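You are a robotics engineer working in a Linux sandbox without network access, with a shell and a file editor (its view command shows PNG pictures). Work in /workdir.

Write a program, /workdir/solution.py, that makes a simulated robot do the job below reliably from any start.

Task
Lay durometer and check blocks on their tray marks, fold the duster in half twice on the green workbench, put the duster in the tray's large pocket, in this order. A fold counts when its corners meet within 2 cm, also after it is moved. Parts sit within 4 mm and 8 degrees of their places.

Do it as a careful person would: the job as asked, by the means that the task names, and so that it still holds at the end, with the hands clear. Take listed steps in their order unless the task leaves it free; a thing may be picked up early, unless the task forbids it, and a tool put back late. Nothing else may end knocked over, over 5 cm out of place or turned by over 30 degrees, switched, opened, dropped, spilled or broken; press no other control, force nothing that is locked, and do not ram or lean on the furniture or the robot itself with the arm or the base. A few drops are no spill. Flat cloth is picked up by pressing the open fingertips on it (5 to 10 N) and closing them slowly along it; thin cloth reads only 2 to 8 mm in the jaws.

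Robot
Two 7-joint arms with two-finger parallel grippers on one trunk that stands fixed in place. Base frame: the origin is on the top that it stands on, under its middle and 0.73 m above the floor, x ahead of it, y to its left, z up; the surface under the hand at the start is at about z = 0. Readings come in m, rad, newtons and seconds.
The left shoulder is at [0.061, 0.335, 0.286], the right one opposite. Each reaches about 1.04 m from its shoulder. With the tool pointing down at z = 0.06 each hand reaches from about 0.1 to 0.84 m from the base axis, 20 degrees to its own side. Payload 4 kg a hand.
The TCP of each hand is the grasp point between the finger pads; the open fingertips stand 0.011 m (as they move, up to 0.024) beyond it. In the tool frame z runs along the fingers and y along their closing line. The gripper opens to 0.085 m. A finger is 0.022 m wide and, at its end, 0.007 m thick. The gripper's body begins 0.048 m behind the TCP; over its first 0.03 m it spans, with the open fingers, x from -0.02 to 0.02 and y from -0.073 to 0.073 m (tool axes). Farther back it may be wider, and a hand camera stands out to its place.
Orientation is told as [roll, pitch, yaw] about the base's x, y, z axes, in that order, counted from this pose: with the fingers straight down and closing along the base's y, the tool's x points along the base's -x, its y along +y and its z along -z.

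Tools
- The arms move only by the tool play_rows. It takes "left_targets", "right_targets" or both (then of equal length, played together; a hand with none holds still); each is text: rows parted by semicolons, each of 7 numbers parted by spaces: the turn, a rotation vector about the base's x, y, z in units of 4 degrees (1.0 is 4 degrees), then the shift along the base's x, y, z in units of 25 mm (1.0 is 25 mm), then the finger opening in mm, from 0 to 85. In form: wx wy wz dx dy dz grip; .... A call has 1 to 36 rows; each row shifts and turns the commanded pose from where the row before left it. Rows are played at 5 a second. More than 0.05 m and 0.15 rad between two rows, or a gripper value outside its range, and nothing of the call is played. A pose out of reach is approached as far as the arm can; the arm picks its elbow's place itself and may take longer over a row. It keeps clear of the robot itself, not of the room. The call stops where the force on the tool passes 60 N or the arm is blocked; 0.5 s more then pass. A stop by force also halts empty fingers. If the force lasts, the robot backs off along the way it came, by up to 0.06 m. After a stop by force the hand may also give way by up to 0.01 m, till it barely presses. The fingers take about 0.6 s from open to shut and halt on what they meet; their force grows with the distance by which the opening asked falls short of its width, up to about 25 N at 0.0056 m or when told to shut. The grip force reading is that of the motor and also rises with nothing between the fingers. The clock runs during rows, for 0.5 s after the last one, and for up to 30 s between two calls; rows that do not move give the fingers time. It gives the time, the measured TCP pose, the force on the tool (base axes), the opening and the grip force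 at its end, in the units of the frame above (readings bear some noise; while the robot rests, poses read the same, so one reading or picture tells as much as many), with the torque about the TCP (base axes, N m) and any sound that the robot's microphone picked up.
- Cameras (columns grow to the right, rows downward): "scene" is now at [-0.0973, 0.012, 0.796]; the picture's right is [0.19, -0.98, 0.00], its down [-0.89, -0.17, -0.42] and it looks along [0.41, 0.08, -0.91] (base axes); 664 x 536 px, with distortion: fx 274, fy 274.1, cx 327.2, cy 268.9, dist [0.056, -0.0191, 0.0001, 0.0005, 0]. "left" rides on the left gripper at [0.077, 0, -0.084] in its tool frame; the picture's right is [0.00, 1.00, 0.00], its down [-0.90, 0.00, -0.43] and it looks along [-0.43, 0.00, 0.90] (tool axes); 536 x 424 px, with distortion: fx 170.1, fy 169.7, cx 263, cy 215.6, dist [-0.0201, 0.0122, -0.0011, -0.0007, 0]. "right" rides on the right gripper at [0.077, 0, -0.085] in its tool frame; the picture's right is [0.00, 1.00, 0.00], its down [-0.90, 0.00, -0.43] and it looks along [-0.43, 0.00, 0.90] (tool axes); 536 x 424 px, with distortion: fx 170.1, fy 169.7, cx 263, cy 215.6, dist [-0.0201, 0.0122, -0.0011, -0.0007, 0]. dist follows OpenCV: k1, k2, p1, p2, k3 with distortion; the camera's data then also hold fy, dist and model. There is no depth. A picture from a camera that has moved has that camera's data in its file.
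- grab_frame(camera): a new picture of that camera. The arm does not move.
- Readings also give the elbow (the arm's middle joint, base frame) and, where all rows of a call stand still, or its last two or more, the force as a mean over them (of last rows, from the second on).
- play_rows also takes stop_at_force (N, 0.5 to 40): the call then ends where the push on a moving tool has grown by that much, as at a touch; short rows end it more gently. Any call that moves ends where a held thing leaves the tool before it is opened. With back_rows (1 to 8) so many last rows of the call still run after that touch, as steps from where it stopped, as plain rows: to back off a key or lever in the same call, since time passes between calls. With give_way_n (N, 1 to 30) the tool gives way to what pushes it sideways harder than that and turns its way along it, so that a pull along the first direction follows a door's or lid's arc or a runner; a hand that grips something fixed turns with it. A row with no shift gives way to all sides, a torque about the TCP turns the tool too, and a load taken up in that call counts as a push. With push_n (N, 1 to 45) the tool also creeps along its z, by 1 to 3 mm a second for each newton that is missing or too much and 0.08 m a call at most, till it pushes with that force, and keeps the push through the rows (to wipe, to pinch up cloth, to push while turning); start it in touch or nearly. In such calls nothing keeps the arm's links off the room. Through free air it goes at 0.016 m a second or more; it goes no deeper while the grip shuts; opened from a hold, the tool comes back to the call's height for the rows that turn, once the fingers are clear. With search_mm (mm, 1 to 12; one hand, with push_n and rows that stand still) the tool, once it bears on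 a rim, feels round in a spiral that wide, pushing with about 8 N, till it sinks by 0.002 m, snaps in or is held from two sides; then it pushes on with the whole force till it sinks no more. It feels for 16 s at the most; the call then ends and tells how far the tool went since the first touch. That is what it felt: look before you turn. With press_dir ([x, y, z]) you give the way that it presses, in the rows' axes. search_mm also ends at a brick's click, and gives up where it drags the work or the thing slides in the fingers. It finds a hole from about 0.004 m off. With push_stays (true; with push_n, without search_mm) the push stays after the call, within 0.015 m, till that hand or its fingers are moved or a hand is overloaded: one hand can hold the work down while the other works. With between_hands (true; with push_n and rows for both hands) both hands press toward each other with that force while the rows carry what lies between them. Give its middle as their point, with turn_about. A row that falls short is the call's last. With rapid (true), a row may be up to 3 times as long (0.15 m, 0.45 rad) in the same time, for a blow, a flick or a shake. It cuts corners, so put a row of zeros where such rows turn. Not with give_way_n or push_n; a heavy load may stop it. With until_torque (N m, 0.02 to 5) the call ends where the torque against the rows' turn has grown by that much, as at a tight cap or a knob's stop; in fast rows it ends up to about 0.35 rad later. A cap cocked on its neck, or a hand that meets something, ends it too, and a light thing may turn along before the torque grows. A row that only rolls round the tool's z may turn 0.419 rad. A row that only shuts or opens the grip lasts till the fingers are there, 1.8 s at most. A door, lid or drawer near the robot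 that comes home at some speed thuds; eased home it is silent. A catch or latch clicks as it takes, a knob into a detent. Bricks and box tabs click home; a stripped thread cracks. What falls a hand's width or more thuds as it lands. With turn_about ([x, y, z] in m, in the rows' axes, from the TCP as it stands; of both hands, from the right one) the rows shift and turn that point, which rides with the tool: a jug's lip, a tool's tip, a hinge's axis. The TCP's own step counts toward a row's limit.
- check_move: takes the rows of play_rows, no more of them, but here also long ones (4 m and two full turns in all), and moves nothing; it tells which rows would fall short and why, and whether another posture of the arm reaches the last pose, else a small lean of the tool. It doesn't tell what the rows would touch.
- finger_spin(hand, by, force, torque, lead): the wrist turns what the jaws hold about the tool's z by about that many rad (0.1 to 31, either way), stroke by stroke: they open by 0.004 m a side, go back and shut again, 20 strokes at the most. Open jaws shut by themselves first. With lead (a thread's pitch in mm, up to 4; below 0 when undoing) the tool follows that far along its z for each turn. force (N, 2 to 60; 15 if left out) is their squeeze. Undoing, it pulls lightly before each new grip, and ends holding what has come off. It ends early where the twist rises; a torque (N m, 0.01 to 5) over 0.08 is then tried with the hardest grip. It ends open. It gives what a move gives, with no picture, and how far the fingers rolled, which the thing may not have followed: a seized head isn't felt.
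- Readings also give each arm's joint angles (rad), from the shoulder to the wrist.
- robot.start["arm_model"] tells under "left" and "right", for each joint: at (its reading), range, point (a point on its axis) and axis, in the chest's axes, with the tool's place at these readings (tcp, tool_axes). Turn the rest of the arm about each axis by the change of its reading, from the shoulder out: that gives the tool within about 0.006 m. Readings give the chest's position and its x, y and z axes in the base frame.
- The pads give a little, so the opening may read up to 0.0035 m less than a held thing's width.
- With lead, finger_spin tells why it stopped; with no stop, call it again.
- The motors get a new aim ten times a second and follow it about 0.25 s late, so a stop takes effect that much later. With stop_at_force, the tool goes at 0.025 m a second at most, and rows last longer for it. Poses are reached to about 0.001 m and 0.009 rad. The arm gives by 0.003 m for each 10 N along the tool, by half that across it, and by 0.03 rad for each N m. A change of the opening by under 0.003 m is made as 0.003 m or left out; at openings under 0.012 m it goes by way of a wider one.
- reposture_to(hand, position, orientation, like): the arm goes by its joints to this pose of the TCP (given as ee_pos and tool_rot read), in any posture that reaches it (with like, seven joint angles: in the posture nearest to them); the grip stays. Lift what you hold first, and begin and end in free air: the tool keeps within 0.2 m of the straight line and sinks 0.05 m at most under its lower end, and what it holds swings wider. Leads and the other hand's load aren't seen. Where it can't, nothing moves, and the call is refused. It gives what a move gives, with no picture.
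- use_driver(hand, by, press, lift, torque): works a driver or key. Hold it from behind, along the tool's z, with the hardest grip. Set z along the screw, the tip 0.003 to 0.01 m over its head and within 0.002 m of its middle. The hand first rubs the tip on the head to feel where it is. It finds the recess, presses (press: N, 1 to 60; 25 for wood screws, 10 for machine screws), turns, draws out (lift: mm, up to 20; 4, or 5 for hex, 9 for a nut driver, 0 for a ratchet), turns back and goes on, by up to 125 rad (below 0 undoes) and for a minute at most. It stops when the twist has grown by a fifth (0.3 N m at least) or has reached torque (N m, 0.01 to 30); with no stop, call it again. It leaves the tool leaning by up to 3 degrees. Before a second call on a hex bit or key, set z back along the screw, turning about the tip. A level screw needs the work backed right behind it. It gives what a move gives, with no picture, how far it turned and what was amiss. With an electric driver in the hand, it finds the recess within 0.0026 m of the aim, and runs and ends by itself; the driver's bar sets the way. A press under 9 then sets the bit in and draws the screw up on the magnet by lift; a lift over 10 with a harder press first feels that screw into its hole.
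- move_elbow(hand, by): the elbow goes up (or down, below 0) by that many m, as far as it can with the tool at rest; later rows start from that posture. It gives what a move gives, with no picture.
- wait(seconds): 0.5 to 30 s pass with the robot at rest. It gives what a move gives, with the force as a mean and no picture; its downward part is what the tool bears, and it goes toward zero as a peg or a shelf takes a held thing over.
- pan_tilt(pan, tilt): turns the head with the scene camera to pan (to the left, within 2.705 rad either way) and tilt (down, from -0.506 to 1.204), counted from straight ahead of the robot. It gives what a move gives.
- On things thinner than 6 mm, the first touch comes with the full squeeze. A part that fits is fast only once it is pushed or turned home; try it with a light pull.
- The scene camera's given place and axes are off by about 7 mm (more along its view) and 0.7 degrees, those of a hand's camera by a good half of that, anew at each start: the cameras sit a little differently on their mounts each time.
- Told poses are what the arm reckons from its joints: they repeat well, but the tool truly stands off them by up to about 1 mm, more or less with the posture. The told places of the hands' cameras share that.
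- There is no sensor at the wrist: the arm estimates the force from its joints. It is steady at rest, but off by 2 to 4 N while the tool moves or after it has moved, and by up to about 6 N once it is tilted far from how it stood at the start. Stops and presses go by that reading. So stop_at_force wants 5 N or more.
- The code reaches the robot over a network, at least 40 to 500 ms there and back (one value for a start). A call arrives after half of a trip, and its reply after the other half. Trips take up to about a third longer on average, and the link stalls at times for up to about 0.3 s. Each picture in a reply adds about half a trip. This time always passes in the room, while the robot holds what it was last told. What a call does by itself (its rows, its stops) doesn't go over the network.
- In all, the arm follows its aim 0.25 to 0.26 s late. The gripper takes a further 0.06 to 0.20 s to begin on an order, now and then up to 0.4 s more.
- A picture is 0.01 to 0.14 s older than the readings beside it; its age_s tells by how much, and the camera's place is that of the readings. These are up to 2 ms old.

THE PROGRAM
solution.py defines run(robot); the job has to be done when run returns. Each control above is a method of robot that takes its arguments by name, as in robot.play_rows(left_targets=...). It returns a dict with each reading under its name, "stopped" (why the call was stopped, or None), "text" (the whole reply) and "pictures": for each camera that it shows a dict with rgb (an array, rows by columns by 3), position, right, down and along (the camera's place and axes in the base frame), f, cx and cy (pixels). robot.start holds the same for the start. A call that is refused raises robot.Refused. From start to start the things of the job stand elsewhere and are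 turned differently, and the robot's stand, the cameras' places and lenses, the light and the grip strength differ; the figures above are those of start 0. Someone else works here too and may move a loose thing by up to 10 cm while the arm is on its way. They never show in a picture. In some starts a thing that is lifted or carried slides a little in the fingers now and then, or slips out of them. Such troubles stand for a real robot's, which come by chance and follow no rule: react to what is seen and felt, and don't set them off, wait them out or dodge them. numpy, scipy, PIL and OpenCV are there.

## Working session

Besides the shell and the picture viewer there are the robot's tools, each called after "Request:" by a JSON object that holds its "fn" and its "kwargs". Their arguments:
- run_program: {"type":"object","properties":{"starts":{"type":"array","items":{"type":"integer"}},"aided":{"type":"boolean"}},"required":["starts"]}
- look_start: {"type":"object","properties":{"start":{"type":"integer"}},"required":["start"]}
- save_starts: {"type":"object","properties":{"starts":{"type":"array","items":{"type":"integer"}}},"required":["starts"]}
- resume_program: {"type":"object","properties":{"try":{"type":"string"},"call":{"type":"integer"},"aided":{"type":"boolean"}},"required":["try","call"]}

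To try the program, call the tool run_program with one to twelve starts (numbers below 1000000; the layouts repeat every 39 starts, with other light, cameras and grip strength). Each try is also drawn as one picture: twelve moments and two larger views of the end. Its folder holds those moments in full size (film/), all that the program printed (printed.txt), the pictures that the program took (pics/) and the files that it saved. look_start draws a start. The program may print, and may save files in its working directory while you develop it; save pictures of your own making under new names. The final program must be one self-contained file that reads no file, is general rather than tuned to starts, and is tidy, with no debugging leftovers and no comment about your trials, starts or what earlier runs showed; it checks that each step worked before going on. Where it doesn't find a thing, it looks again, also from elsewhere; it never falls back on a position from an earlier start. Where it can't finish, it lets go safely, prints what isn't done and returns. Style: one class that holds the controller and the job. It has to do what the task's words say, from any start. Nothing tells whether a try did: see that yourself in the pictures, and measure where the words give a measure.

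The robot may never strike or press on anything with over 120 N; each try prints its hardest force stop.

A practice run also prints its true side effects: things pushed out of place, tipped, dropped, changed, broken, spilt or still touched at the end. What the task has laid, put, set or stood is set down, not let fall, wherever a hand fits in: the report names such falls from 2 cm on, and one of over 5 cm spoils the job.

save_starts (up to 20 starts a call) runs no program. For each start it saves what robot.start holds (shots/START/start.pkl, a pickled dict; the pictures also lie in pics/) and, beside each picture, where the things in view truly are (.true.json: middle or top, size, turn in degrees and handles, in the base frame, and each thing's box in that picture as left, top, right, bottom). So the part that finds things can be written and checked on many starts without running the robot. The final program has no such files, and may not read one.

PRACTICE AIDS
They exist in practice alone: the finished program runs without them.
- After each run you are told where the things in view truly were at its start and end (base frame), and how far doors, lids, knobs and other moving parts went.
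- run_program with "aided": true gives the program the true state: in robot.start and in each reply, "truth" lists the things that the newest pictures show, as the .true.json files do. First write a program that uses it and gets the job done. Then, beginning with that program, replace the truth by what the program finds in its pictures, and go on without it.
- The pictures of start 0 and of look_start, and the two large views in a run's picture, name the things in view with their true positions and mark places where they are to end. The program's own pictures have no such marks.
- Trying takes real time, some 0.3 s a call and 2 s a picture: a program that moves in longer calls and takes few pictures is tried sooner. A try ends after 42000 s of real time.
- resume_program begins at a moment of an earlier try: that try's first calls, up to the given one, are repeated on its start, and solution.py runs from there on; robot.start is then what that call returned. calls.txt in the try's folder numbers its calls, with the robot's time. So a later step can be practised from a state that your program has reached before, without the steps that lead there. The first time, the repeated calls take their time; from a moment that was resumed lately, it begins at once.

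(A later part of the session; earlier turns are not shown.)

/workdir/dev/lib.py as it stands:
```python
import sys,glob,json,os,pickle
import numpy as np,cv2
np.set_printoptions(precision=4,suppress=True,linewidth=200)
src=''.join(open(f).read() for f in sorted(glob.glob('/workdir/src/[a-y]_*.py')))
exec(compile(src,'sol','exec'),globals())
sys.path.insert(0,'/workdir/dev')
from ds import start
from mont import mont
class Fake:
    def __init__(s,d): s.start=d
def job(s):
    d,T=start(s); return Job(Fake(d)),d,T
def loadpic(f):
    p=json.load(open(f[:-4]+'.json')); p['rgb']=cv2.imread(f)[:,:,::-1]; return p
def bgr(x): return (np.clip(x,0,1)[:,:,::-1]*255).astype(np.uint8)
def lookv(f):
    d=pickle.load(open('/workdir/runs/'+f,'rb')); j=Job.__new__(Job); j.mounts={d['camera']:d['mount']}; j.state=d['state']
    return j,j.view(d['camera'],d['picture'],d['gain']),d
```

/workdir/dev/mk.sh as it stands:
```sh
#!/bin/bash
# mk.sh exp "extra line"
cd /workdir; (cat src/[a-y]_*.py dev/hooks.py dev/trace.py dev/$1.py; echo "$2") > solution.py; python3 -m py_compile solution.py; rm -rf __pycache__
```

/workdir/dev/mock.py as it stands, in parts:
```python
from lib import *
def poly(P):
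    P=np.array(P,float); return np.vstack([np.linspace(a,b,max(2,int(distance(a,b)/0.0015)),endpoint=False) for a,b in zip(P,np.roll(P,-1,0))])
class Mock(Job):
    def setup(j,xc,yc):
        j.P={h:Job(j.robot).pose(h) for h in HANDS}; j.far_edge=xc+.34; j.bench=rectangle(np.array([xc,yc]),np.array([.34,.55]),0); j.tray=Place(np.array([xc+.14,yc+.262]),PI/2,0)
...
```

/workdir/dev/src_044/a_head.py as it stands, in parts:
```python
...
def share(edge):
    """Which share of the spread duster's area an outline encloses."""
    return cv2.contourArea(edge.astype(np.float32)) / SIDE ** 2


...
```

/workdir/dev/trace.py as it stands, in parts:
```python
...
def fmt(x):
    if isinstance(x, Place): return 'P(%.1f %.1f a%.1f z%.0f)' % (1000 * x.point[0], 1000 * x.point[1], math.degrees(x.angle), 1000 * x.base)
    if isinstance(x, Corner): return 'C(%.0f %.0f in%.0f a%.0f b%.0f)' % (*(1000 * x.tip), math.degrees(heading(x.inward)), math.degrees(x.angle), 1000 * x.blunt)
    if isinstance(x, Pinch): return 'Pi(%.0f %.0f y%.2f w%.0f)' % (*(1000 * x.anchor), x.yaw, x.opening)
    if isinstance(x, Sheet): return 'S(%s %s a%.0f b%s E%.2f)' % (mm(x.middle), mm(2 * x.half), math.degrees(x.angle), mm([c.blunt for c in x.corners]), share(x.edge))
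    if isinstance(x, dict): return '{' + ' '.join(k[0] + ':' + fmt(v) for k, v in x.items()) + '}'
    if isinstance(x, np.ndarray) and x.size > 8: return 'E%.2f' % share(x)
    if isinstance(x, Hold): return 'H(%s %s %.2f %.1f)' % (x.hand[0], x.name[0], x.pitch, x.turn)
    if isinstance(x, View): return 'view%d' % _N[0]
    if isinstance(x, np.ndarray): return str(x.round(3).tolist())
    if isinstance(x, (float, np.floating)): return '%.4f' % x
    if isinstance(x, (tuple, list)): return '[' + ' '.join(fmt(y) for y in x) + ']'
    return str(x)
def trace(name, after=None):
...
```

Request:
{"fn": "run_program", "kwargs": {"starts": [2,3,5,6,8,10,11,12,13,14,21,36], "aided": true}}

```text
start 2: the program ran to its end; ended at 72 s after 23 calls; force stops 0; side effects: hk yellow on the floor; hk red on the floor; hk blue on the floor; hk cloth is still touched; picture: runs/044_start2/film.png
truly, at the start (base frame, m): dial durometer middle [0.191, -0.134, 0.012], turned -142.0 degrees; check block middle [0.419, -0.275, 0.01], turned 104.0 degrees; check block middle [0.329, -0.188, 0.01], turned -104.0 degrees; check block middle [0.331, -0.252, 0.01], turned -56.0 degrees; duster middle [0.338, 0.043, 0.019], its own corners [[0.427, 0.015, 0.016], [0.369, 0.114, 0.001], [0.335, 0.111, 0.022], [0.277, -0.044, 0.001]], 27% lying open; green workbench top [0.22, 0.133, 0.0], turned 90.0 degrees; tray's large pocket top [0.317, 0.395, 0.008], turned 90.0 degrees; wooden kit tray middle [0.36, 0.395, 0.015], turned 90.0 degrees
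truly, at the end (base frame, m): 
truly, parts that move: stapler arm turns from 0 (shut) to 9 (open) degrees: -0 at the start, -0 to -0 on the way, -0 at the end
^^^^^^^^^^^
cv2.error: OpenCV(4.12.0) /io/opencv/modules/imgproc/src/shapedescr.cpp:315: error: (-215:Assertion failed) npoints >= 0 && (depth == CV_32F || depth == CV_32S) in function 'contourArea'

start 3: the program ran to its end; ended at 65 s after 21 calls; force stops 0; side effects: hk gauge on the floor; hk red on the floor; hk cloth is still touched; picture: runs/044_start3/film.png
truly, at the start (base frame, m): dial durometer middle [0.494, -0.393, 0.012], turned -132.0 degrees; check block middle [0.257, -0.625, 0.01], turned -8.0 degrees; check block middle [0.347, -0.488, 0.01], turned 139.0 degrees; check block middle [0.265, -0.446, 0.01], turned 168.0 degrees; duster middle [0.347, -0.229, 0.022], its own corners [[0.438, -0.24, 0.014], [0.325, -0.144, 0.001], [0.362, -0.191, 0.05], [0.364, -0.315, 0.001]], 24% lying open; green workbench top [0.27, -0.117, 0.0], turned 90.0 degrees; tray's large pocket top [0.367, 0.145, 0.008], turned 90.0 degrees; wooden kit tray middle [0.41, 0.145, 0.015], turned 90.0 degrees
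truly, at the end (base frame, m): dial durometer middle [0.232, -0.542, -0.705], turned -8.0 degrees; check block middle [0.257, -0.625, 0.01], turned -8.0 degrees; check block middle [0.161, -0.705, -0.715], turned 168.0 degrees; check block middle [0.33, -0.394, 0.01], turned 145.0 degrees; duster middle [0.386, -0.314, 0.011], its own corners [[0.311, -0.308, 0.015], [0.341, -0.369, 0.049], [0.423, -0.175, 0.015], [0.433, -0.147, 0.001]], 32% lying open; green workbench top [0.27, -0.117, 0.0], turned 90.0 degrees; tray's large pocket top [0.367, 0.145, 0.008], turned 90.0 degrees; wooden kit tray middle [0.41, 0.145, 0.015], turned 90.0 degrees
truly, parts that move: stapler arm turns from 0 (shut) to 9 (open) degrees: -0 at the start, -0 to -0 on the way, -0 at the end
^^^^^^^^^^^
cv2.error: OpenCV(4.12.0) /io/opencv/modules/imgproc/src/shapedescr.cpp:315: error: (-215:Assertion failed) npoints >= 0 && (depth == CV_32F || depth == CV_32S) in function 'contourArea'

start 5: the program ran to its end; ended at 71 s after 23 calls; force stops 0; side effects: hk gauge on the floor; hk yellow on the floor; hk red on the floor; hk blue on the floor; hk cloth is still touched; picture: runs/044_start5/film.png
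truly, at the start (base frame, m): dial durometer middle [0.396, -0.267, 0.012], turned -164.0 degrees; check block middle [0.279, -0.371, 0.01], turned 172.0 degrees; check block middle [0.433, -0.072, 0.01], turned 152.0 degrees; check block middle [0.513, -0.305, 0.01], turned 175.0 degrees; duster middle [0.301, 0.092, 0.02], its own corners [[0.393, 0.083, 0.004], [0.363, 0.17, 0.02], [0.298, 0.221, 0.003], [0.284, 0.012, 0.002]], 32% lying open; green workbench top [0.22, 0.133, 0.0], turned 90.0 degrees; tray's large pocket top [0.317, 0.395, 0.008], turned 90.0 degrees; wooden kit tray middle [0.36, 0.395, 0.015], turned 90.0 degrees
truly, at the end (base frame, m): dial durometer middle [0.182, -0.681, -0.718], turned -70.0 degrees; check block middle [0.853, -1.151, -0.715], turned 171.0 degrees; check block middle [0.32, -0.659, -0.715], turned 89.0 degrees; check block middle [0.361, -0.417, -0.715], turned 2.0 degrees; duster middle [0.365, -0.247, 0.014], its own corners [[0.404, -0.213, 0.001], [0.339, -0.06, 0.01], [0.276, -0.24, 0.001], [0.364, -0.384, 0.005]], 43% lying open; green workbench top [0.22, 0.133, 0.0], turned 90.0 degrees; tray's large pocket top [0.317, 0.395, 0.008], turned 90.0 degrees; wooden kit tray middle [0.36, 0.395, 0.015], turned 90.0 degrees
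^^^^^^^^^^^
cv2.error: OpenCV(4.12.0) /io/opencv/modules/imgproc/src/shapedescr.cpp:315: error: (-215:Assertion failed) npoints >= 0 && (depth == CV_32F || depth == CV_32S) in function 'contourArea'

start 6: the program ran to its end; ended at 70 s after 24 calls; force stops 0; side effects: hk gauge on the floor; hk yellow on the floor; hk red on the floor; hk blue on the floor; hk cloth is still touched; picture: runs/044_start6/film.png
truly, at the start (base frame, m): dial durometer middle [0.426, -0.451, 0.012], turned 30.0 degrees; check block middle [0.335, -0.345, 0.01], turned -139.0 degrees; check block middle [0.472, -0.536, 0.01], turned -126.0 degrees; check block middle [0.228, -0.381, 0.01], turned -108.0 degrees; duster middle [0.292, -0.188, 0.019], its own corners [[0.403, -0.204, 0.006], [0.301, -0.119, 0.001], [0.253, -0.069, 0.008], [0.282, -0.255, 0.003]], 31% lying open; green workbench top [0.22, -0.068, 0.0], turned 90.0 degrees; tray's large pocket top [0.317, 0.195, 0.008], turned 90.0 degrees; wooden kit tray middle [0.36, 0.195, 0.015], turned 90.0 degrees
truly, at the end (base frame, m): dial durometer middle [0.266, -0.489, -0.718], turned 175.0 degrees; check block middle [0.188, -0.638, -0.715], turned 20.0 degrees; check block middle [0.085, -1.417, -0.72], turned 90.0 degrees; duster middle [0.375, -0.274, 0.009], its own corners [[0.359, -0.414, 0.025], [0.461, -0.273, 0.041], [0.315, -0.075, 0.007], [0.335, -0.223, 0.001]], 39% lying open; green workbench top [0.22, -0.068, 0.0], turned 90.0 degrees; tray's large pocket top [0.317, 0.195, 0.008], turned 90.0 degrees; wooden kit tray middle [0.36, 0.195, 0.015], turned 90.0 degrees
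^^^^^^^^^^^
cv2.error: OpenCV(4.12.0) /io/opencv/modules/imgproc/src/shapedescr.cpp:315: error: (-215:Assertion failed) npoints >= 0 && (depth == CV_32F || depth == CV_32S) in function 'contourArea'

start 8: the program ran to its end; ended at 76 s after 24 calls; force stops 0; side effects: hk gauge on the floor; hk red on the floor; hk blue on the floor; hk cloth is still touched; picture: runs/044_start8/film.png
truly, at the start (base frame, m): dial durometer middle [0.414, -0.071, 0.012], turned -19.0 degrees; check block middle [0.142, -0.119, 0.01], turned -116.0 degrees; check block middle [0.343, -0.361, 0.01], turned -8.0 degrees; check block middle [0.326, -0.256, 0.01], turned 65.0 degrees; duster middle [0.306, 0.076, 0.019], its own corners [[0.373, 0.022, 0.011], [0.369, 0.17, 0.022], [0.337, 0.142, 0.01], [0.275, -0.035, 0.001]], 27% lying open; green workbench top [0.17, 0.133, 0.0], turned 90.0 degrees; tray's large pocket top [0.267, 0.395, 0.008], turned 90.0 degrees; wooden kit tray middle [0.31, 0.395, 0.015], turned 90.0 degrees
truly, at the end (base frame, m): dial durometer middle [0.234, -0.608, -0.705], turned 67.0 degrees; check block middle [0.142, -0.119, 0.01], turned -116.0 degrees; check block middle [1.306, -0.835, -0.715], turned 23.0 degrees; duster middle [0.337, -0.265, 0.014], its own corners [[0.287, -0.199, 0.001], [0.342, -0.068, 0.001], [0.318, -0.268, 0.016], [0.346, -0.323, 0.015]], 35% lying open; green workbench top [0.17, 0.133, 0.0], turned 90.0 degrees; tray's large pocket top [0.267, 0.395, 0.008], turned 90.0 degrees; wooden kit tray middle [0.31, 0.395, 0.015], turned 90.0 degrees
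^^^^^^^^^^^
cv2.error: OpenCV(4.12.0) /io/opencv/modules/imgproc/src/shapedescr.cpp:315: error: (-215:Assertion failed) npoints >= 0 && (depth == CV_32F || depth == CV_32S) in function 'contourArea'

start 10: the program ran to its end; ended at 80 s after 24 calls; force stops 0; side effects: hk gauge on the floor; hk yellow on the floor; hk blue on the floor; hk cloth is still touched; picture: runs/044_start10/film.png
truly, at the start (base frame, m): dial durometer middle [0.272, -0.349, 0.012], turned -77.0 degrees; check block middle [0.361, -0.084, 0.01], turned -68.0 degrees; check block middle [0.205, -0.192, 0.01], turned 179.0 degrees; check block middle [0.203, -0.296, 0.01], turned 102.0 degrees; duster middle [0.311, 0.037, 0.023], its own corners [[0.407, 0.022, 0.001], [0.296, 0.108, 0.001], [0.245, 0.137, 0.007], [0.34, -0.046, 0.001]], 27% lying open; green workbench top [0.17, 0.133, 0.0], turned 90.0 degrees; tray's large pocket top [0.267, 0.395, 0.008], turned 90.0 degrees; wooden kit tray middle [0.31, 0.395, 0.015], turned 90.0 degrees
truly, at the end (base frame, m): check block middle [-0.021, -0.248, -0.72], turned -2.0 degrees; check block middle [0.286, -0.403, 0.01], turned 22.0 degrees; duster middle [0.36, -0.246, 0.013], its own corners [[0.369, -0.149, 0.001], [0.418, -0.07, 0.001], [0.355, -0.346, 0.001], [0.278, -0.297, 0.004]], 36% lying open; green workbench top [0.17, 0.133, 0.0], turned 90.0 degrees; tray's large pocket top [0.267, 0.395, 0.008], turned 90.0 degrees; wooden kit tray middle [0.31, 0.395, 0.015], turned 90.0 degrees
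^^^^^^^^^^^
cv2.error: OpenCV(4.12.0) /io/opencv/modules/imgproc/src/shapedescr.cpp:315: error: (-215:Assertion failed) npoints >= 0 && (depth == CV_32F || depth == CV_32S) in function 'contourArea'

start 11: the program ran to its end; ended at 65 s after 23 calls; force stops 0; side effects: hk gauge on the floor; hk red on the floor; hk blue on the floor; hk cloth is still touched; picture: runs/044_start11/film.png
truly, at the start (base frame, m): dial durometer middle [0.498, -0.263, 0.012], turned 50.0 degrees; check block middle [0.429, -0.135, 0.01], turned 69.0 degrees; check block middle [0.326, -0.348, 0.01], turned -13.0 degrees; check block middle [0.247, -0.256, 0.01], turned 39.0 degrees; duster middle [0.305, 0.073, 0.02], its own corners [[0.397, 0.071, 0.02], [0.321, 0.151, 0.001], [0.262, 0.2, 0.003], [0.303, -0.025, 0.001]], 30% lying open; green workbench top [0.22, 0.132, 0.0], turned 90.0 degrees; tray's large pocket top [0.317, 0.395, 0.008], turned 90.0 degrees; wooden kit tray middle [0.36, 0.395, 0.015], turned 90.0 degrees
truly, at the end (base frame, m): dial durometer middle [0.236, -0.528, -0.718], turned 19.0 degrees; check block middle [0.384, -0.27, 0.01], turned 43.0 degrees; duster middle [0.347, -0.186, 0.01], its own corners [[0.362, 0.004, 0.001], [0.394, -0.159, 0.001], [0.363, -0.381, 0.021], [0.252, -0.144, 0.001]], 49% lying open; green workbench top [0.22, 0.132, 0.0], turned 90.0 degrees; tray's large pocket top [0.317, 0.395, 0.008], turned 90.0 degrees; wooden kit tray middle [0.36, 0.395, 0.015], turned 90.0 degrees
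^^^^^^^^^^^
cv2.error: OpenCV(4.12.0) /io/opencv/modules/imgproc/src/shapedescr.cpp:315: error: (-215:Assertion failed) npoints >= 0 && (depth == CV_32F || depth == CV_32S) in function 'contourArea'

start 12: the program ran to its end; ended at 76 s after 23 calls; force stops 0; side effects: hk yellow on the floor; hk red on the floor; hk blue on the floor; hk cloth is still touched; picture: runs/044_start12/film.png
truly, at the start (base frame, m): dial durometer middle [0.463, -0.308, 0.012], turned 39.0 degrees; check block middle [0.276, -0.277, 0.01], turned -57.0 degrees; check block middle [0.354, -0.186, 0.01], turned 173.0 degrees; check block middle [0.322, -0.339, 0.01], turned 22.0 degrees; duster middle [0.281, 0.08, 0.021], its own corners [[0.385, 0.063, 0.001], [0.286, 0.169, 0.001], [0.327, 0.143, 0.039], [0.276, 0.001, 0.001]], 26% lying open; green workbench top [0.22, 0.133, 0.0], turned 90.0 degrees; tray's large pocket top [0.317, 0.395, 0.008], turned 90.0 degrees; wooden kit tray middle [0.36, 0.395, 0.015], turned 90.0 degrees
truly, at the end (base frame, m): dial durometer middle [0.405, -0.369, 0.012], turned 24.0 degrees; check block middle [0.571, -0.788, -0.72], turned 10.0 degrees; check block middle [0.501, -0.583, -0.715], turned 1.0 degrees; check block middle [0.382, -0.625, -0.72], turned -15.0 degrees; duster middle [0.347, -0.26, 0.011], its own corners [[0.288, -0.137, 0.002], [0.419, -0.063, 0.001], [0.292, -0.32, 0.001], [0.327, -0.326, 0.01]], 45% lying open; green workbench top [0.22, 0.133, 0.0], turned 90.0 degrees; tray's large pocket top [0.317, 0.395, 0.008], turned 90.0 degrees; wooden kit tray middle [0.36, 0.395, 0.015], turned 90.0 degrees
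^^^^^^^^^^^
cv2.error: OpenCV(4.12.0) /io/opencv/modules/imgproc/src/shapedescr.cpp:315: error: (-215:Assertion failed) npoints >= 0 && (depth == CV_32F || depth == CV_32S) in function 'contourArea'

start 13: the program ran to its end; ended at 66 s after 24 calls; force stops 0; side effects: hk gauge on the floor; hk yellow on the floor; hk red on the floor; hk blue on the floor; hk cloth is still touched; picture: runs/044_start13/film.png
truly, at the start (base frame, m): dial durometer middle [0.394, -0.573, 0.012], turned -22.0 degrees; check block middle [0.238, -0.598, 0.01], turned 136.0 degrees; check block middle [0.252, -0.418, 0.01], turned 124.0 degrees; check block middle [0.44, -0.437, 0.01], turned -34.0 degrees; duster middle [0.269, -0.259, 0.021], its own corners [[0.355, -0.272, 0.021], [0.279, -0.18, 0.001], [0.308, -0.208, 0.048], [0.229, -0.349, 0.001]], 24% lying open; green workbench top [0.17, -0.117, 0.0], turned 90.0 degrees; tray's large pocket top [0.267, 0.145, 0.008], turned 90.0 degrees; wooden kit tray middle [0.31, 0.145, 0.015], turned 90.0 degrees
truly, at the end (base frame, m): 
^^^^^^^^^^^
cv2.error: OpenCV(4.12.0) /io/opencv/modules/imgproc/src/shapedescr.cpp:315: error: (-215:Assertion failed) npoints >= 0 && (depth == CV_32F || depth == CV_32S) in function 'contourArea'

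start 14: the program ran to its end; ended at 62 s after 20 calls; force stops 0; side effects: hk gauge on the floor; hk yellow on the floor; hk red on the floor; hk cloth is still touched; picture: runs/044_start14/film.png
truly, at the start (base frame, m): dial durometer middle [0.415, -0.364, 0.012], turned -81.0 degrees; check block middle [0.394, -0.274, 0.01], turned 26.0 degrees; check block middle [0.168, -0.395, 0.01], turned -73.0 degrees; check block middle [0.347, -0.456, 0.01], turned 66.0 degrees; duster middle [0.378, -0.036, 0.021], its own corners [[0.463, -0.039, 0.008], [0.362, 0.07, 0.002], [0.31, 0.082, 0.006], [0.411, -0.123, 0.001]], 29% lying open; green workbench top [0.22, 0.033, 0.0], turned 90.0 degrees; tray's large pocket top [0.317, 0.295, 0.008], turned 90.0 degrees; wooden kit tray middle [0.36, 0.295, 0.015], turned 90.0 degrees
truly, at the end (base frame, m): dial durometer middle [-0.013, -0.669, -0.718], turned -121.0 degrees; check block middle [-0.128, -1.707, -0.715], turned 20.0 degrees; check block middle [0.501, -1.2, -0.72], turned 114.0 degrees; check block middle [0.347, -0.456, 0.01], turned 66.0 degrees; duster middle [0.347, -0.198, 0.012], its own corners [[0.438, -0.068, 0.001], [0.335, -0.113, 0.015], [0.358, -0.365, 0.017], [0.247, -0.128, 0.007]], 32% lying open; green workbench top [0.22, 0.033, 0.0], turned 90.0 degrees; tray's large pocket top [0.317, 0.295, 0.008], turned 90.0 degrees; wooden kit tray middle [0.36, 0.295, 0.015], turned 90.0 degrees
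truly, parts that move: stapler arm turns from 0 (shut) to 9 (open) degrees: -0 at the start, -0 to -0 on the way, -0 at the end
^^^^^^^^^^^
cv2.error: OpenCV(4.12.0) /io/opencv/modules/imgproc/src/shapedescr.cpp:315: error: (-215:Assertion failed) npoints >= 0 && (depth == CV_32F || depth == CV_32S) in function 'contourArea'

start 21: the program ran to its end; ended at 86 s after 25 calls; force stops 0; side effects: hk gauge on the floor; hk red on the floor; hk blue on the floor; hk cloth is still touched; picture: runs/044_start21/film.png
truly, at the start (base frame, m): dial durometer middle [0.475, -0.419, 0.012], turned -115.0 degrees; check block middle [0.505, -0.314, 0.01], turned 109.0 degrees; check block middle [0.239, -0.374, 0.01], turned 98.0 degrees; check block middle [0.301, -0.272, 0.01], turned 66.0 degrees; duster middle [0.289, -0.093, 0.021], its own corners [[0.373, -0.144, 0.021], [0.32, 0.0, 0.001], [0.318, -0.058, 0.007], [0.229, -0.184, 0.002]], 26% lying open; green workbench top [0.22, 0.033, 0.0], turned 90.0 degrees; tray's large pocket top [0.317, 0.295, 0.008], turned 90.0 degrees; wooden kit tray middle [0.36, 0.295, 0.015], turned 90.0 degrees
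truly, at the end (base frame, m): dial durometer middle [0.13, -0.621, -0.718], turned 169.0 degrees; check block middle [0.454, -0.373, 0.01], turned 97.0 degrees; check block middle [1.079, -1.198, -0.715], turned 0.0 degrees; check block middle [-0.299, 0.278, -0.715], turned -113.0 degrees; duster middle [0.339, -0.26, 0.014], its own corners [[0.291, -0.155, 0.001], [0.339, -0.057, 0.001], [0.308, -0.258, 0.001], [0.321, -0.312, 0.017]], 38% lying open; green workbench top [0.22, 0.033, 0.0], turned 90.0 degrees; tray's large pocket top [0.317, 0.295, 0.008], turned 90.0 degrees; wooden kit tray middle [0.36, 0.295, 0.015], turned 90.0 degrees
^^^^^^^^^^^
cv2.error: OpenCV(4.12.0) /io/opencv/modules/imgproc/src/shapedescr.cpp:315: error: (-215:Assertion failed) npoints >= 0 && (depth == CV_32F || depth == CV_32S) in function 'contourArea'

start 36: the program ran to its end; ended at 60 s after 21 calls; force stops 0; side effects: hk blue on the floor; hk cloth is still touched; picture: runs/044_start36/film.png
truly, at the start (base frame, m): dial durometer middle [0.44, -0.649, 0.012], turned -4.0 degrees; check block middle [0.185, -0.476, 0.01], turned -151.0 degrees; check block middle [0.47, -0.423, 0.01], turned -166.0 degrees; check block middle [0.394, -0.47, 0.01], turned -53.0 degrees; duster middle [0.351, -0.303, 0.02], its own corners [[0.441, -0.325, 0.016], [0.369, -0.231, 0.001], [0.379, -0.225, 0.001], [0.301, -0.401, 0.001]], 24% lying open; green workbench top [0.22, -0.167, 0.0], turned 90.0 degrees; tray's large pocket top [0.317, 0.095, 0.008], turned 90.0 degrees; wooden kit tray middle [0.36, 0.095, 0.015], turned 90.0 degrees
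truly, at the end (base frame, m): dial durometer middle [0.44, -0.649, 0.012], turned -4.0 degrees; check block middle [0.168, -0.535, 0.01], turned -164.0 degrees; check block middle [-0.674, -1.609, -0.667], turned -60.0 degrees; check block middle [0.072, -0.562, -0.715], turned -143.0 degrees; duster middle [0.359, -0.345, 0.015], its own corners [[0.427, -0.362, 0.001], [0.293, -0.35, 0.002], [0.346, -0.192, 0.001], [0.446, -0.231, 0.005]], 25% lying open; green workbench top [0.22, -0.167, 0.0], turned 90.0 degrees; tray's large pocket top [0.317, 0.095, 0.008], turned 90.0 degrees; wooden kit tray middle [0.36, 0.095, 0.015], turned 90.0 degrees
truly, parts that move: stapler arm turns from 0 (shut) to 9 (open) degrees: -0 at the start, -0 to -0 on the way, -0 at the end
^^^^^^^^^^^
cv2.error: OpenCV(4.12.0) /io/opencv/modules/imgproc/src/shapedescr.cpp:315: error: (-215:Assertion failed) npoints >= 0 && (depth == CV_32F || depth == CV_32S) in function 'contourArea'
```

```bash
cd /workdir; python3 - <<'EOF'
s=open('dev/trace.py').read()
s=s.replace("if isinstance(x, np.ndarray) and x.size > 8: return 'E%.2f' % share(x)","if isinstance(x, np.ndarray) and x.size > 8: return 'E%.2f' % share(x) if x.ndim == 2 and x.shape[1] == 2 else '..'")
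open('dev/trace.py','w').write(s)
s=open('dev/mock.py').read()
s=s.replace("from lib import *\n","from lib import *\nos.chdir('/tmp')\nexec(compile(''.join(open('/workdir/dev/%s.py'%n).read() for n in ('hooks','trace','u2')),'dev','exec'),globals())\nJob.look=lambda j,c: None\n")
open('dev/mock.py','w').write(s)
EOF
cd dev; python3 mock.py | tail -3; head -40 /tmp/log.txt | cut -c1-220; cd ..; dev/mk.sh u2 "PARTS, LIMIT = False, 300
def variant(k):
    global HANG_TURN, RELEASE
    i = sorted(MOUNTS).index(k); HANG_TURN = (.25, .5)[i % 2]; RELEASE = (.025, .014)[i // 2 % 2]
    return 'HT %s REL %s' % (HANG_TURN, RELEASE)"
```

```text
   side {'left': array([ 0.532, -0.067]), 'right': array([ 0.538, -0.397])}
0.22 -0.167 t 223.8
    trail l:0.00/1.5 r:0.08/1.5 | drape l:0.30/1.5 r:0.00/1.4 | flat l:0.38/1.5 r:0.26/2.1 | again l:0.38/1.3 r:0.26/2.1 | wipe l:0.00/1.4 r:0.36/1.2 | f1 l:0.12/0.6 r:0.04/1.4 | f2 l:0.14/1.7 r:0.00/0.8 | stow r:0.00/0.7 l:0.00/1.3 | end l:0.04/2.4 r:0.00/1.4
0 whole_outline [] -> E0.30 view0 
0 sheet [[0.29, 0.033]] -> S((290 33) (180 180) a17 b(0 0 0 0) E0.30) view0 
0 gather [{r:Pi(338 123 y2.66 w52)} {r:-0.0040}] -> None l(420 440 220) w85.0 F[0, 0, 0] r(338 123 21) w1.9 F[0, 0, 0]
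0 whole_outline [] -> E0.28 view0 
0 trail [E0.30 ..] -> C(360 -80 in-90 a0 b0) 
0 examine [{l:C(360 -80 in-90 a0 b0)}] -> {l:C(360 -80 in-90 a75 b0)} view0 
0 gather [{l:Pi(360 -136 y3.14 w52)} {l:-0.0040}] -> None l(360 -136 21) w1.9 F[0, 0, 0] r(360 -380 44) w1.9 F[0, 0, 0]
0 tauten [0.3300] -> 0.3240 l(420 75 364) w1.9 F[0, 0, 0] r(420 -255 364) w1.9 F[0, 0, 0]
0 peek before unhand view0   l(210 60 44) w1.9 F[0, 0, 0] r(310 -244 44) w1.9 F[0, 0, 0]
0 drape [C(360 -80 in-90 a0 b0)] -> C(480 -80 in-162 a0 b0) 
0 examine [{r:C(480 -80 in-162 a0 b0)}] -> {r:C(480 -80 in-173 a82 b0)} view0 
0 gather [{r:Pi(424 -86 y4.83 w52)} {r:-0.0040}] -> None l(210 60 44) w1.9 F[0, 0, 0] r(424 -86 21) w1.9 F[0, 0, 0]
0 tauten [0.2560] -> 0.2500 l(420 98 374) w1.9 F[0, 0, 0] r(420 -158 374) w1.9 F[0, 0, 0]
0 peek before unhand view0   l(190 95 39) w1.9 F[0, 0, 0] r(192 -153 39) w1.9 F[0, 0, 0]
0 sheet [[0.32, -0.03]] -> S((320 -30) (330 330) a1 b(0 0 0 0) E1.00) view0 
0 best_side [E1.00] -> {l:C(482 138 in-134 a90 b0) r:C(488 -192 in136 a90 b0)} 
0 examine [{l:C(482 138 in-134 a90 b0) r:C(488 -192 in136 a90 b0)}] -> {l:C(482 138 in-134 a90 b0) r:C(488 -192 in136 a90 b0)} view0 
0 gather [{l:Pi(443 98 y2.38 w52) r:Pi(448 -153 y3.95 w52)} {l:-0.0040 r:-0.0040}] -> None l(443 98 21) w1.9 F[0, 0, 0] r(448 -153 21) w1.9 F[0, 0, 0]
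0 peek before unhand view0   l(190 95 39) w1.9 F[0, 0, 0] r(192 -153 39) w1.9 F[0, 0, 0]
0 sheet [[0.32, -0.03]] -> S((320 -30) (330 330) a1 b(0 0 0 0) E1.00) view0 
0 wipe [C(482 138 in-134 a90 b0) [0.32, -0.03]] -> None 
0 wipe [C(152 132 in-44 a90 b0) [0.32, -0.03]] -> None 
0 wipe [C(158 -198 in46 a90 b0) [0.32, -0.03]] -> None 
0 wipe [C(488 -192 in136 a90 b0) [0.32, -0.03]] -> None 
0 gather [{l:Pi(317 119 y1.59 w59) r:Pi(323 -179 y4.73 w59)} {l:-0.0040 r:-0.0040}] -> None l(317 119 21) w1.9 F[0, 0, 0] r(323 -179 21) w1.9 F[0, 0, 0]
0 peek before over view0   l(350 118 49) w1.9 F[0, 0, 0] r(350 -178 49) w1.9 F[0, 0, 0]
0 sheet [[0.383, -0.03] 0.2000] -> S((383 -30) (165 330) a1 b(0 0 0 0) E0.50) view0 
0 fold_once [S((320 -30) (330 330) a1 b(0 0 0 0) E1.00)] -> S((383 -30) (165 330) a1 b(0 0 0 0) E0.50) 
0 gather [{r:Pi(440 -29 y3.16 w59)} {l:-0.0040 r:-0.0040}] -> None l(325 -31 17) w59.0 F[0, 0, 0] r(440 -29 21) w4.0 F[0, 0, 0]
0 gather [{l:Pi(325 -31 y0.02 w59)} {l:-0.0040 r:-0.0040}] -> None l(325 -31 21) w4.0 F[0, 0, 0] r(440 -29 21) w4.0 F[0, 0, 0]
0 peek before unhand view0   l(324 79 32) w4.0 F[0, 0, 0] r(438 81 32) w4.0 F[0, 0, 0]
0 sheet [[0.382, 0.005] 0.1500] -> S((383 -30) (165 330) a1 b(0 0 0 0) E0.50) view0 
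0 fold_again [S((383 -30) (165 330) a1 b(0 0 0 0) E0.50)] -> S((383 -30) (165 330) a1 b(0 0 0 0) E0.50) 
0 sheet [[0.383, -0.03] 0.1500] -> S((383 5) (160 160) a1 b(0 0 0 0) E0.24) view0 
0 peek before unhand view0   l(268 466 44) w4.0 F[0, 0, 0] r(330 -600 220) w30.0 F[0, 0, 0]
0 stow [S((383 5) (160 160) a1 b(0 0 0 0) E0.24)] -> None 
0 peek before unhand view0   l(268 466 114) w30.0 F[0, 0, 0] r(330 -600 220) w30.0 F[0, 0, 0]
0 put_down [] -> None 
0 peek before unhand view0   l(420 440 220) w4.0 F[0, 0, 0] r(330 -600 220) w50.0 F[0, 0, 0]
0 peek before unhand view0   l(320 -30 44) w4.0 F[0, 0, 0] r(330 -600 220) w50.0 F[0, 0, 0]
```

Request:
{"fn": "run_program", "kwargs": {"starts": [2,3,5,6,8,10,11,12,13,14,21,36], "aided": true}}

```text
start 2: the program ran to its end; ended at 347 s after 128 calls; force stops 0; side effects: hk yellow on the floor; hk red on the floor; hk blue on the floor; picture: runs/045_start2/film.png
truly, at the start (base frame, m): dial durometer middle [0.191, -0.134, 0.012], turned -142.0 degrees; check block middle [0.419, -0.275, 0.01], turned 104.0 degrees; check block middle [0.329, -0.188, 0.01], turned -104.0 degrees; check block middle [0.331, -0.252, 0.01], turned -56.0 degrees; duster middle [0.338, 0.043, 0.019], its own corners [[0.427, 0.015, 0.016], [0.369, 0.114, 0.001], [0.335, 0.111, 0.022], [0.277, -0.044, 0.001]], 27% lying open; green workbench top [0.22, 0.133, 0.0], turned 90.0 degrees; tray's large pocket top [0.317, 0.395, 0.008], turned 90.0 degrees; wooden kit tray middle [0.36, 0.395, 0.015], turned 90.0 degrees
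truly, at the end (base frame, m): dial durometer middle [0.127, -0.228, 0.012], turned -152.0 degrees; duster middle [0.347, -0.039, 0.001], its own corners [[0.173, -0.192, 0.001], [0.193, 0.12, 0.001], [0.52, 0.119, 0.001], [0.498, -0.204, 0.004]], 96% lying open; green workbench top [0.22, 0.133, 0.0], turned 90.0 degrees; tray's large pocket top [0.317, 0.395, 0.008], turned 90.0 degrees; wooden kit tray middle [0.36, 0.395, 0.015], turned 90.0 degrees
truly, parts that move: stapler arm turns from 0 (shut) to 9 (open) degrees: -0 at the start, -0 to -0 on the way, -0 at the end
 hand in paths)
           ~~~~~~~~~^^^^^^^^^^^^^^^^^
  File "solution.py", line 1480, in limited
    if j.state['t'] > end: raise Enough()
                           ^^^^^^^^^^^^^^
<run_path>.Enough

start 3: the program ran to its end; ended at 341 s after 134 calls; force stops 0; side effects: hk gauge on the floor; hk red on the floor; hk blue on the floor; hk cloth is still touched; picture: runs/045_start3/film.png
truly, at the start (base frame, m): dial durometer middle [0.494, -0.393, 0.012], turned -132.0 degrees; check block middle [0.257, -0.625, 0.01], turned -8.0 degrees; check block middle [0.347, -0.488, 0.01], turned 139.0 degrees; check block middle [0.265, -0.446, 0.01], turned 168.0 degrees; duster middle [0.347, -0.229, 0.022], its own corners [[0.438, -0.24, 0.014], [0.325, -0.144, 0.001], [0.362, -0.191, 0.05], [0.364, -0.315, 0.001]], 24% lying open; green workbench top [0.27, -0.117, 0.0], turned 90.0 degrees; tray's large pocket top [0.367, 0.145, 0.008], turned 90.0 degrees; wooden kit tray middle [0.41, 0.145, 0.015], turned 90.0 degrees
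truly, at the end (base frame, m): check block middle [0.257, -0.625, 0.01], turned -8.0 degrees; duster middle [0.421, -0.19, 0.006], its own corners [[0.496, -0.021, 0.003], [0.484, -0.351, 0.007], [0.49, -0.357, 0.003], [0.487, -0.024, 0.002]], 42% lying open; green workbench top [0.27, -0.117, 0.0], turned 90.0 degrees; tray's large pocket top [0.367, 0.145, 0.008], turned 90.0 degrees; wooden kit tray middle [0.41, 0.145, 0.015], turned 90.0 degrees
truly, parts that move: stapler arm turns from 0 (shut) to 9 (open) degrees: -0 at the start, -0 to -0 on the way, -0 at the end
duster: it does not draw out
 hand in paths)
           ~~~~~~~~~^^^^^^^^^^^^^^^^^
  File "solution.py", line 1480, in limited
    if j.state['t'] > end: raise Enough()
                           ^^^^^^^^^^^^^^
<run_path>.Enough

start 5: the program ran to its end; ended at 259 s after 117 calls; force stops 0; side effects: hk gauge on the floor; hk yellow on the floor; hk red on the floor; hk blue on the floor; picture: runs/045_start5/film.png
truly, at the start (base frame, m): dial durometer middle [0.396, -0.267, 0.012], turned -164.0 degrees; check block middle [0.279, -0.371, 0.01], turned 172.0 degrees; check block middle [0.433, -0.072, 0.01], turned 152.0 degrees; check block middle [0.513, -0.305, 0.01], turned 175.0 degrees; duster middle [0.301, 0.092, 0.02], its own corners [[0.393, 0.083, 0.004], [0.363, 0.17, 0.02], [0.298, 0.221, 0.003], [0.284, 0.012, 0.002]], 32% lying open; green workbench top [0.22, 0.133, 0.0], turned 90.0 degrees; tray's large pocket top [0.317, 0.395, 0.008], turned 90.0 degrees; wooden kit tray middle [0.36, 0.395, 0.015], turned 90.0 degrees
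truly, at the end (base frame, m): dial durometer middle [0.184, -0.712, -0.718], turned -100.0 degrees; check block middle [0.284, -0.588, -0.715], turned 15.0 degrees; check block middle [0.319, -0.817, -0.72], turned -148.0 degrees; duster middle [0.316, 0.388, 0.013], its own corners [[0.422, 0.335, 0.012], [0.398, 0.306, 0.009], [0.385, 0.308, 0.012], [0.394, 0.33, 0.017]], 27% lying open; green workbench top [0.22, 0.133, 0.0], turned 90.0 degrees; tray's large pocket top [0.317, 0.395, 0.008], turned 90.0 degrees; wooden kit tray middle [0.36, 0.395, 0.015], turned 90.0 degrees

start 6: the program ran to its end; ended at 318 s after 137 calls; force stops 0; side effects: hk gauge on the floor; hk yellow on the floor; hk red on the floor; hk blue on the floor; picture: runs/045_start6/film.png
truly, at the start (base frame, m): dial durometer middle [0.426, -0.451, 0.012], turned 30.0 degrees; check block middle [0.335, -0.345, 0.01], turned -139.0 degrees; check block middle [0.472, -0.536, 0.01], turned -126.0 degrees; check block middle [0.228, -0.381, 0.01], turned -108.0 degrees; duster middle [0.292, -0.188, 0.019], its own corners [[0.403, -0.204, 0.006], [0.301, -0.119, 0.001], [0.253, -0.069, 0.008], [0.282, -0.255, 0.003]], 31% lying open; green workbench top [0.22, -0.068, 0.0], turned 90.0 degrees; tray's large pocket top [0.317, 0.195, 0.008], turned 90.0 degrees; wooden kit tray middle [0.36, 0.195, 0.015], turned 90.0 degrees
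truly, at the end (base frame, m): duster middle [0.339, 0.173, 0.02], its own corners [[0.339, 0.076, 0.0], [0.406, 0.128, 0.01], [0.443, 0.147, 0.024], [0.343, 0.041, 0.031]], 31% lying open; green workbench top [0.22, -0.068, 0.0], turned 90.0 degrees; tray's large pocket top [0.317, 0.195, 0.008], turned 90.0 degrees; wooden kit tray middle [0.36, 0.195, 0.015], turned 90.0 degrees
truly, parts that move: stapler arm turns from 0 (shut) to 9 (open) degrees: -0 at the start, -0 to -0 on the way, -0 at the end

start 8: the program ran to its end; ended at 342 s after 125 calls; force stops 0; side effects: hk gauge on the floor; hk red on the floor; hk blue on the floor; hk cloth is still touched; picture: runs/045_start8/film.png
truly, at the start (base frame, m): dial durometer middle [0.414, -0.071, 0.012], turned -19.0 degrees; check block middle [0.142, -0.119, 0.01], turned -116.0 degrees; check block middle [0.343, -0.361, 0.01], turned -8.0 degrees; check block middle [0.326, -0.256, 0.01], turned 65.0 degrees; duster middle [0.306, 0.076, 0.019], its own corners [[0.373, 0.022, 0.011], [0.369, 0.17, 0.022], [0.337, 0.142, 0.01], [0.275, -0.035, 0.001]], 27% lying open; green workbench top [0.17, 0.133, 0.0], turned 90.0 degrees; tray's large pocket top [0.267, 0.395, 0.008], turned 90.0 degrees; wooden kit tray middle [0.31, 0.395, 0.015], turned 90.0 degrees
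truly, at the end (base frame, m): check block middle [0.13, -0.127, 0.01], turned -136.0 degrees; duster middle [0.297, -0.053, 0.003], its own corners [[0.137, -0.204, 0.001], [0.435, -0.227, 0.001], [0.466, 0.097, 0.001], [0.155, 0.106, 0.019]], 91% lying open; green workbench top [0.17, 0.133, 0.0], turned 90.0 degrees; tray's large pocket top [0.267, 0.395, 0.008], turned 90.0 degrees; wooden kit tray middle [0.31, 0.395, 0.015], turned 90.0 degrees
truly, parts that move: stapler arm turns from 0 (shut) to 9 (open) degrees: -0 at the start, -0 to -0 on the way, -0 at the end
 hand in paths)
           ~~~~~~~~~^^^^^^^^^^^^^^^^^
  File "solution.py", line 1480, in limited
    if j.state['t'] > end: raise Enough()
                           ^^^^^^^^^^^^^^
<run_path>.Enough

start 10: the program ran to its end; ended at 346 s after 134 calls; force stops 3, the hardest at 73 N; side effects: hk gauge on the floor; hk yellow on the floor; hk blue on the floor; hk cloth is still touched; picture: runs/045_start10/film.png
truly, at the start (base frame, m): dial durometer middle [0.272, -0.349, 0.012], turned -77.0 degrees; check block middle [0.361, -0.084, 0.01], turned -68.0 degrees; check block middle [0.205, -0.192, 0.01], turned 179.0 degrees; check block middle [0.203, -0.296, 0.01], turned 102.0 degrees; duster middle [0.311, 0.037, 0.023], its own corners [[0.407, 0.022, 0.001], [0.296, 0.108, 0.001], [0.245, 0.137, 0.007], [0.34, -0.046, 0.001]], 27% lying open; green workbench top [0.17, 0.133, 0.0], turned 90.0 degrees; tray's large pocket top [0.267, 0.395, 0.008], turned 90.0 degrees; wooden kit tray middle [0.31, 0.395, 0.015], turned 90.0 degrees
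truly, at the end (base frame, m): check block middle [0.251, -0.351, 0.01], turned -47.0 degrees; duster middle [0.274, -0.112, 0.011], its own corners [[0.295, -0.282, 0.049], [0.339, -0.075, 0.002], [0.222, 0.071, 0.011], [0.393, -0.117, 0.017]], 31% lying open; green workbench top [0.17, 0.133, 0.0], turned 90.0 degrees; tray's large pocket top [0.267, 0.395, 0.008], turned 90.0 degrees; wooden kit tray middle [0.31, 0.395, 0.015], turned 90.0 degrees
duster: the fingers did not get onto it
 hand in paths)
           ~~~~~~~~~^^^^^^^^^^^^^^^^^
  File "solution.py", line 1480, in limited
    if j.state['t'] > end: raise Enough()
                           ^^^^^^^^^^^^^^
<run_path>.Enough

start 11: the program ran to its end; ended at 346 s after 132 calls; force stops 0; side effects: hk gauge on the floor; hk yellow on the floor; hk red on the floor; picture: runs/045_start11/film.png
truly, at the start (base frame, m): dial durometer middle [0.498, -0.263, 0.012], turned 50.0 degrees; check block middle [0.429, -0.135, 0.01], turned 69.0 degrees; check block middle [0.326, -0.348, 0.01], turned -13.0 degrees; check block middle [0.247, -0.256, 0.01], turned 39.0 degrees; duster middle [0.305, 0.073, 0.02], its own corners [[0.397, 0.071, 0.02], [0.321, 0.151, 0.001], [0.262, 0.2, 0.003], [0.303, -0.025, 0.001]], 30% lying open; green workbench top [0.22, 0.132, 0.0], turned 90.0 degrees; tray's large pocket top [0.317, 0.395, 0.008], turned 90.0 degrees; wooden kit tray middle [0.36, 0.395, 0.015], turned 90.0 degrees
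truly, at the end (base frame, m): dial durometer middle [0.848, -0.815, -0.718], turned -93.0 degrees; check block middle [0.239, -0.258, 0.01], turned 25.0 degrees; duster middle [0.34, -0.032, 0.002], its own corners [[0.164, 0.116, 0.015], [0.484, 0.13, 0.002], [0.52, -0.183, 0.015], [0.203, -0.181, 0.019]], 94% lying open; green workbench top [0.22, 0.132, 0.0], turned 90.0 degrees; wooden kit tray middle [0.36, 0.395, 0.015], turned 90.0 degrees
 hand in paths)
           ~~~~~~~~~^^^^^^^^^^^^^^^^^
  File "solution.py", line 1480, in limited
    if j.state['t'] > end: raise Enough()
                           ^^^^^^^^^^^^^^
<run_path>.Enough

start 12: the program ran to its end; ended at 356 s after 120 calls; force stops 0; side effects: hk gauge on the floor; hk yellow on the floor; hk blue on the floor; picture: runs/045_start12/film.png
truly, at the start (base frame, m): dial durometer middle [0.463, -0.308, 0.012], turned 39.0 degrees; check block middle [0.276, -0.277, 0.01], turned -57.0 degrees; check block middle [0.354, -0.186, 0.01], turned 173.0 degrees; check block middle [0.322, -0.339, 0.01], turned 22.0 degrees; duster middle [0.281, 0.08, 0.021], its own corners [[0.385, 0.063, 0.001], [0.286, 0.169, 0.001], [0.327, 0.143, 0.039], [0.276, 0.001, 0.001]], 26% lying open; green workbench top [0.22, 0.133, 0.0], turned 90.0 degrees; tray's large pocket top [0.317, 0.395, 0.008], turned 90.0 degrees; wooden kit tray middle [0.36, 0.395, 0.015], turned 90.0 degrees
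truly, at the end (base frame, m): check block middle [-0.132, -0.843, -0.72], turned 140.0 degrees; check block middle [0.448, -0.193, 0.01], turned 147.0 degrees; duster middle [0.286, -0.082, 0.003], its own corners [[0.43, -0.194, 0.025], [0.13, -0.24, 0.001], [0.119, 0.059, 0.009], [0.439, 0.088, 0.001]], 87% lying open; green workbench top [0.22, 0.133, 0.0], turned 90.0 degrees; tray's large pocket top [0.317, 0.395, 0.008], turned 90.0 degrees; wooden kit tray middle [0.36, 0.395, 0.015], turned 90.0 degrees
truly, parts that move: stapler arm turns from 0 (shut) to 9 (open) degrees: -0 at the start, -0 to -0 on the way, -0 at the end
 hand in paths)
           ~~~~~~~~~^^^^^^^^^^^^^^^^^
  File "solution.py", line 1480, in limited
    if j.state['t'] > end: raise Enough()
                           ^^^^^^^^^^^^^^
<run_path>.Enough

start 13: the program ran to its end; ended at 343 s after 140 calls; force stops 0; side effects: hk gauge on the floor; hk yellow on the floor; hk red on the floor; hk blue on the floor; hk cloth is still touched; picture: runs/045_start13/film.png
truly, at the start (base frame, m): dial durometer middle [0.394, -0.573, 0.012], turned -22.0 degrees; check block middle [0.238, -0.598, 0.01], turned 136.0 degrees; check block middle [0.252, -0.418, 0.01], turned 124.0 degrees; check block middle [0.44, -0.437, 0.01], turned -34.0 degrees; duster middle [0.269, -0.259, 0.021], its own corners [[0.355, -0.272, 0.021], [0.279, -0.18, 0.001], [0.308, -0.208, 0.048], [0.229, -0.349, 0.001]], 24% lying open; green workbench top [0.17, -0.117, 0.0], turned 90.0 degrees; tray's large pocket top [0.267, 0.145, 0.008], turned 90.0 degrees; wooden kit tray middle [0.31, 0.145, 0.015], turned 90.0 degrees
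truly, at the end (base frame, m): duster middle [0.42, -0.205, 0.246], its own corners [[0.42, -0.318, 0.344], [0.421, -0.117, 0.348], [0.433, -0.031, 0.148], [0.413, -0.317, 0.089]], 13% lying open; green workbench top [0.17, -0.117, 0.0], turned 90.0 degrees; tray's large pocket top [0.267, 0.145, 0.008], turned 90.0 degrees
truly, parts that move: stapler arm turns from 0 (shut) to 9 (open) degrees: -0 at the start, -0 to -0 on the way, -0 at the end
duster: it does not draw out
duster: it is not in sight
 hand in paths)
           ~~~~~~~~~^^^^^^^^^^^^^^^^^
  File "solution.py", line 1480, in limited
    if j.state['t'] > end: raise Enough()
                           ^^^^^^^^^^^^^^
<run_path>.Enough

start 14: the program ran to its end; ended at 341 s after 140 calls; force stops 0; side effects: hk gauge on the floor; hk yellow on the floor; hk red on the floor; hk cloth is still touched; picture: runs/045_start14/film.png
truly, at the start (base frame, m): dial durometer middle [0.415, -0.364, 0.012], turned -81.0 degrees; check block middle [0.394, -0.274, 0.01], turned 26.0 degrees; check block middle [0.168, -0.395, 0.01], turned -73.0 degrees; check block middle [0.347, -0.456, 0.01], turned 66.0 degrees; duster middle [0.378, -0.036, 0.021], its own corners [[0.463, -0.039, 0.008], [0.362, 0.07, 0.002], [0.31, 0.082, 0.006], [0.411, -0.123, 0.001]], 29% lying open; green workbench top [0.22, 0.033, 0.0], turned 90.0 degrees; tray's large pocket top [0.317, 0.295, 0.008], turned 90.0 degrees; wooden kit tray middle [0.36, 0.295, 0.015], turned 90.0 degrees
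truly, at the end (base frame, m): check block middle [0.453, -1.275, -0.72], turned -134.0 degrees; check block middle [-0.059, -1.1, -0.72], turned 27.0 degrees; check block middle [0.347, -0.456, 0.01], turned 66.0 degrees; duster middle [0.419, -0.031, 0.004], its own corners [[0.514, 0.087, 0.005], [0.493, 0.107, 0.001], [0.477, -0.179, 0.001], [0.486, -0.164, 0.009]], 42% lying open; green workbench top [0.22, 0.033, 0.0], turned 90.0 degrees; tray's large pocket top [0.317, 0.295, 0.008], turned 90.0 degrees; wooden kit tray middle [0.36, 0.295, 0.015], turned 90.0 degrees
truly, parts that move: stapler arm turns from 0 (shut) to 9 (open) degrees: -0 at the start, -0 to -0 on the way, -0 at the end
 hand in paths)
           ~~~~~~~~~^^^^^^^^^^^^^^^^^
  File "solution.py", line 1480, in limited
    if j.state['t'] > end: raise Enough()
                           ^^^^^^^^^^^^^^
<run_path>.Enough

start 21: the program ran to its end; ended at 345 s after 117 calls; force stops 1, the hardest at 60 N; side effects: hk yellow on the floor; hk red on the floor; hk blue on the floor; picture: runs/045_start21/film.png
truly, at the start (base frame, m): dial durometer middle [0.475, -0.419, 0.012], turned -115.0 degrees; check block middle [0.505, -0.314, 0.01], turned 109.0 degrees; check block middle [0.239, -0.374, 0.01], turned 98.0 degrees; check block middle [0.301, -0.272, 0.01], turned 66.0 degrees; duster middle [0.289, -0.093, 0.021], its own corners [[0.373, -0.144, 0.021], [0.32, 0.0, 0.001], [0.318, -0.058, 0.007], [0.229, -0.184, 0.002]], 26% lying open; green workbench top [0.22, 0.033, 0.0], turned 90.0 degrees; tray's large pocket top [0.317, 0.295, 0.008], turned 90.0 degrees; wooden kit tray middle [0.36, 0.295, 0.015], turned 90.0 degrees
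truly, at the end (base frame, m): dial durometer middle [0.407, -0.447, 0.012], turned -157.0 degrees; check block middle [-0.117, -1.73, -0.715], turned 0.0 degrees; duster middle [0.298, -0.063, 0.004], its own corners [[0.519, -0.154, 0.001], [0.196, -0.179, 0.001], [0.266, 0.072, 0.018], [0.229, -0.143, 0.022]], 48% lying open; green workbench top [0.22, 0.033, 0.0], turned 90.0 degrees; tray's large pocket top [0.317, 0.295, 0.008], turned 90.0 degrees; stapler arm middle [-0.24, -0.279, 0.051], turned to -0.0 degrees (shut 0.0, open 9.0); stapler middle [-0.24, -0.28, 0.026], turned 100.0 degrees; wooden kit tray middle [0.36, 0.295, 0.015], turned 90.0 degrees
truly, parts that move: stapler arm turns from 0 (shut) to 9 (open) degrees: -0 at the start, -0 to -0 on the way, -0 at the end
duster: the fingers did not get onto it
the right arm keeps its posture: it found no way there; nothing moved
the right arm keeps its posture: it found no way there; nothing moved
the right arm keeps its posture: it found no way there; nothing moved
 hand in paths)
           ~~~~~~~~~^^^^^^^^^^^^^^^^^
  File "solution.py", line 1480, in limited
    if j.state['t'] > end: raise Enough()
                           ^^^^^^^^^^^^^^
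<run_path>.Enough

start 36: the program ran to its end; ended at 288 s after 130 calls; force stops 0; side effects: hk yellow on the floor; hk red on the floor; hk blue on the floor; picture: runs/045_start36/film.png
truly, at the start (base frame, m): dial durometer middle [0.44, -0.649, 0.012], turned -4.0 degrees; check block middle [0.185, -0.476, 0.01], turned -151.0 degrees; check block middle [0.47, -0.423, 0.01], turned -166.0 degrees; check block middle [0.394, -0.47, 0.01], turned -53.0 degrees; duster middle [0.351, -0.303, 0.02], its own corners [[0.441, -0.325, 0.016], [0.369, -0.231, 0.001], [0.379, -0.225, 0.001], [0.301, -0.401, 0.001]], 24% lying open; green workbench top [0.22, -0.167, 0.0], turned 90.0 degrees; tray's large pocket top [0.317, 0.095, 0.008], turned 90.0 degrees; wooden kit tray middle [0.36, 0.095, 0.015], turned 90.0 degrees
truly, at the end (base frame, m): dial durometer middle [0.44, -0.649, 0.012], turned -4.0 degrees; check block middle [1.331, -1.392, -0.72], turned -106.0 degrees; duster middle [0.419, -0.218, 0.003], its own corners [[0.476, -0.046, 0.001], [0.486, -0.063, 0.001], [0.522, -0.359, 0.005], [0.513, -0.374, 0.001]], 49% lying open; green workbench top [0.22, -0.167, 0.0], turned 90.0 degrees; tray's large pocket top [0.317, 0.095, 0.008], turned 90.0 degrees; wooden kit tray middle [0.36, 0.095, 0.015], turned 90.0 degrees
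truly, parts that move: stapler arm turns from 0 (shut) to 9 (open) degrees: -0 at the start, -0 to -0 on the way, -0 at the end
```

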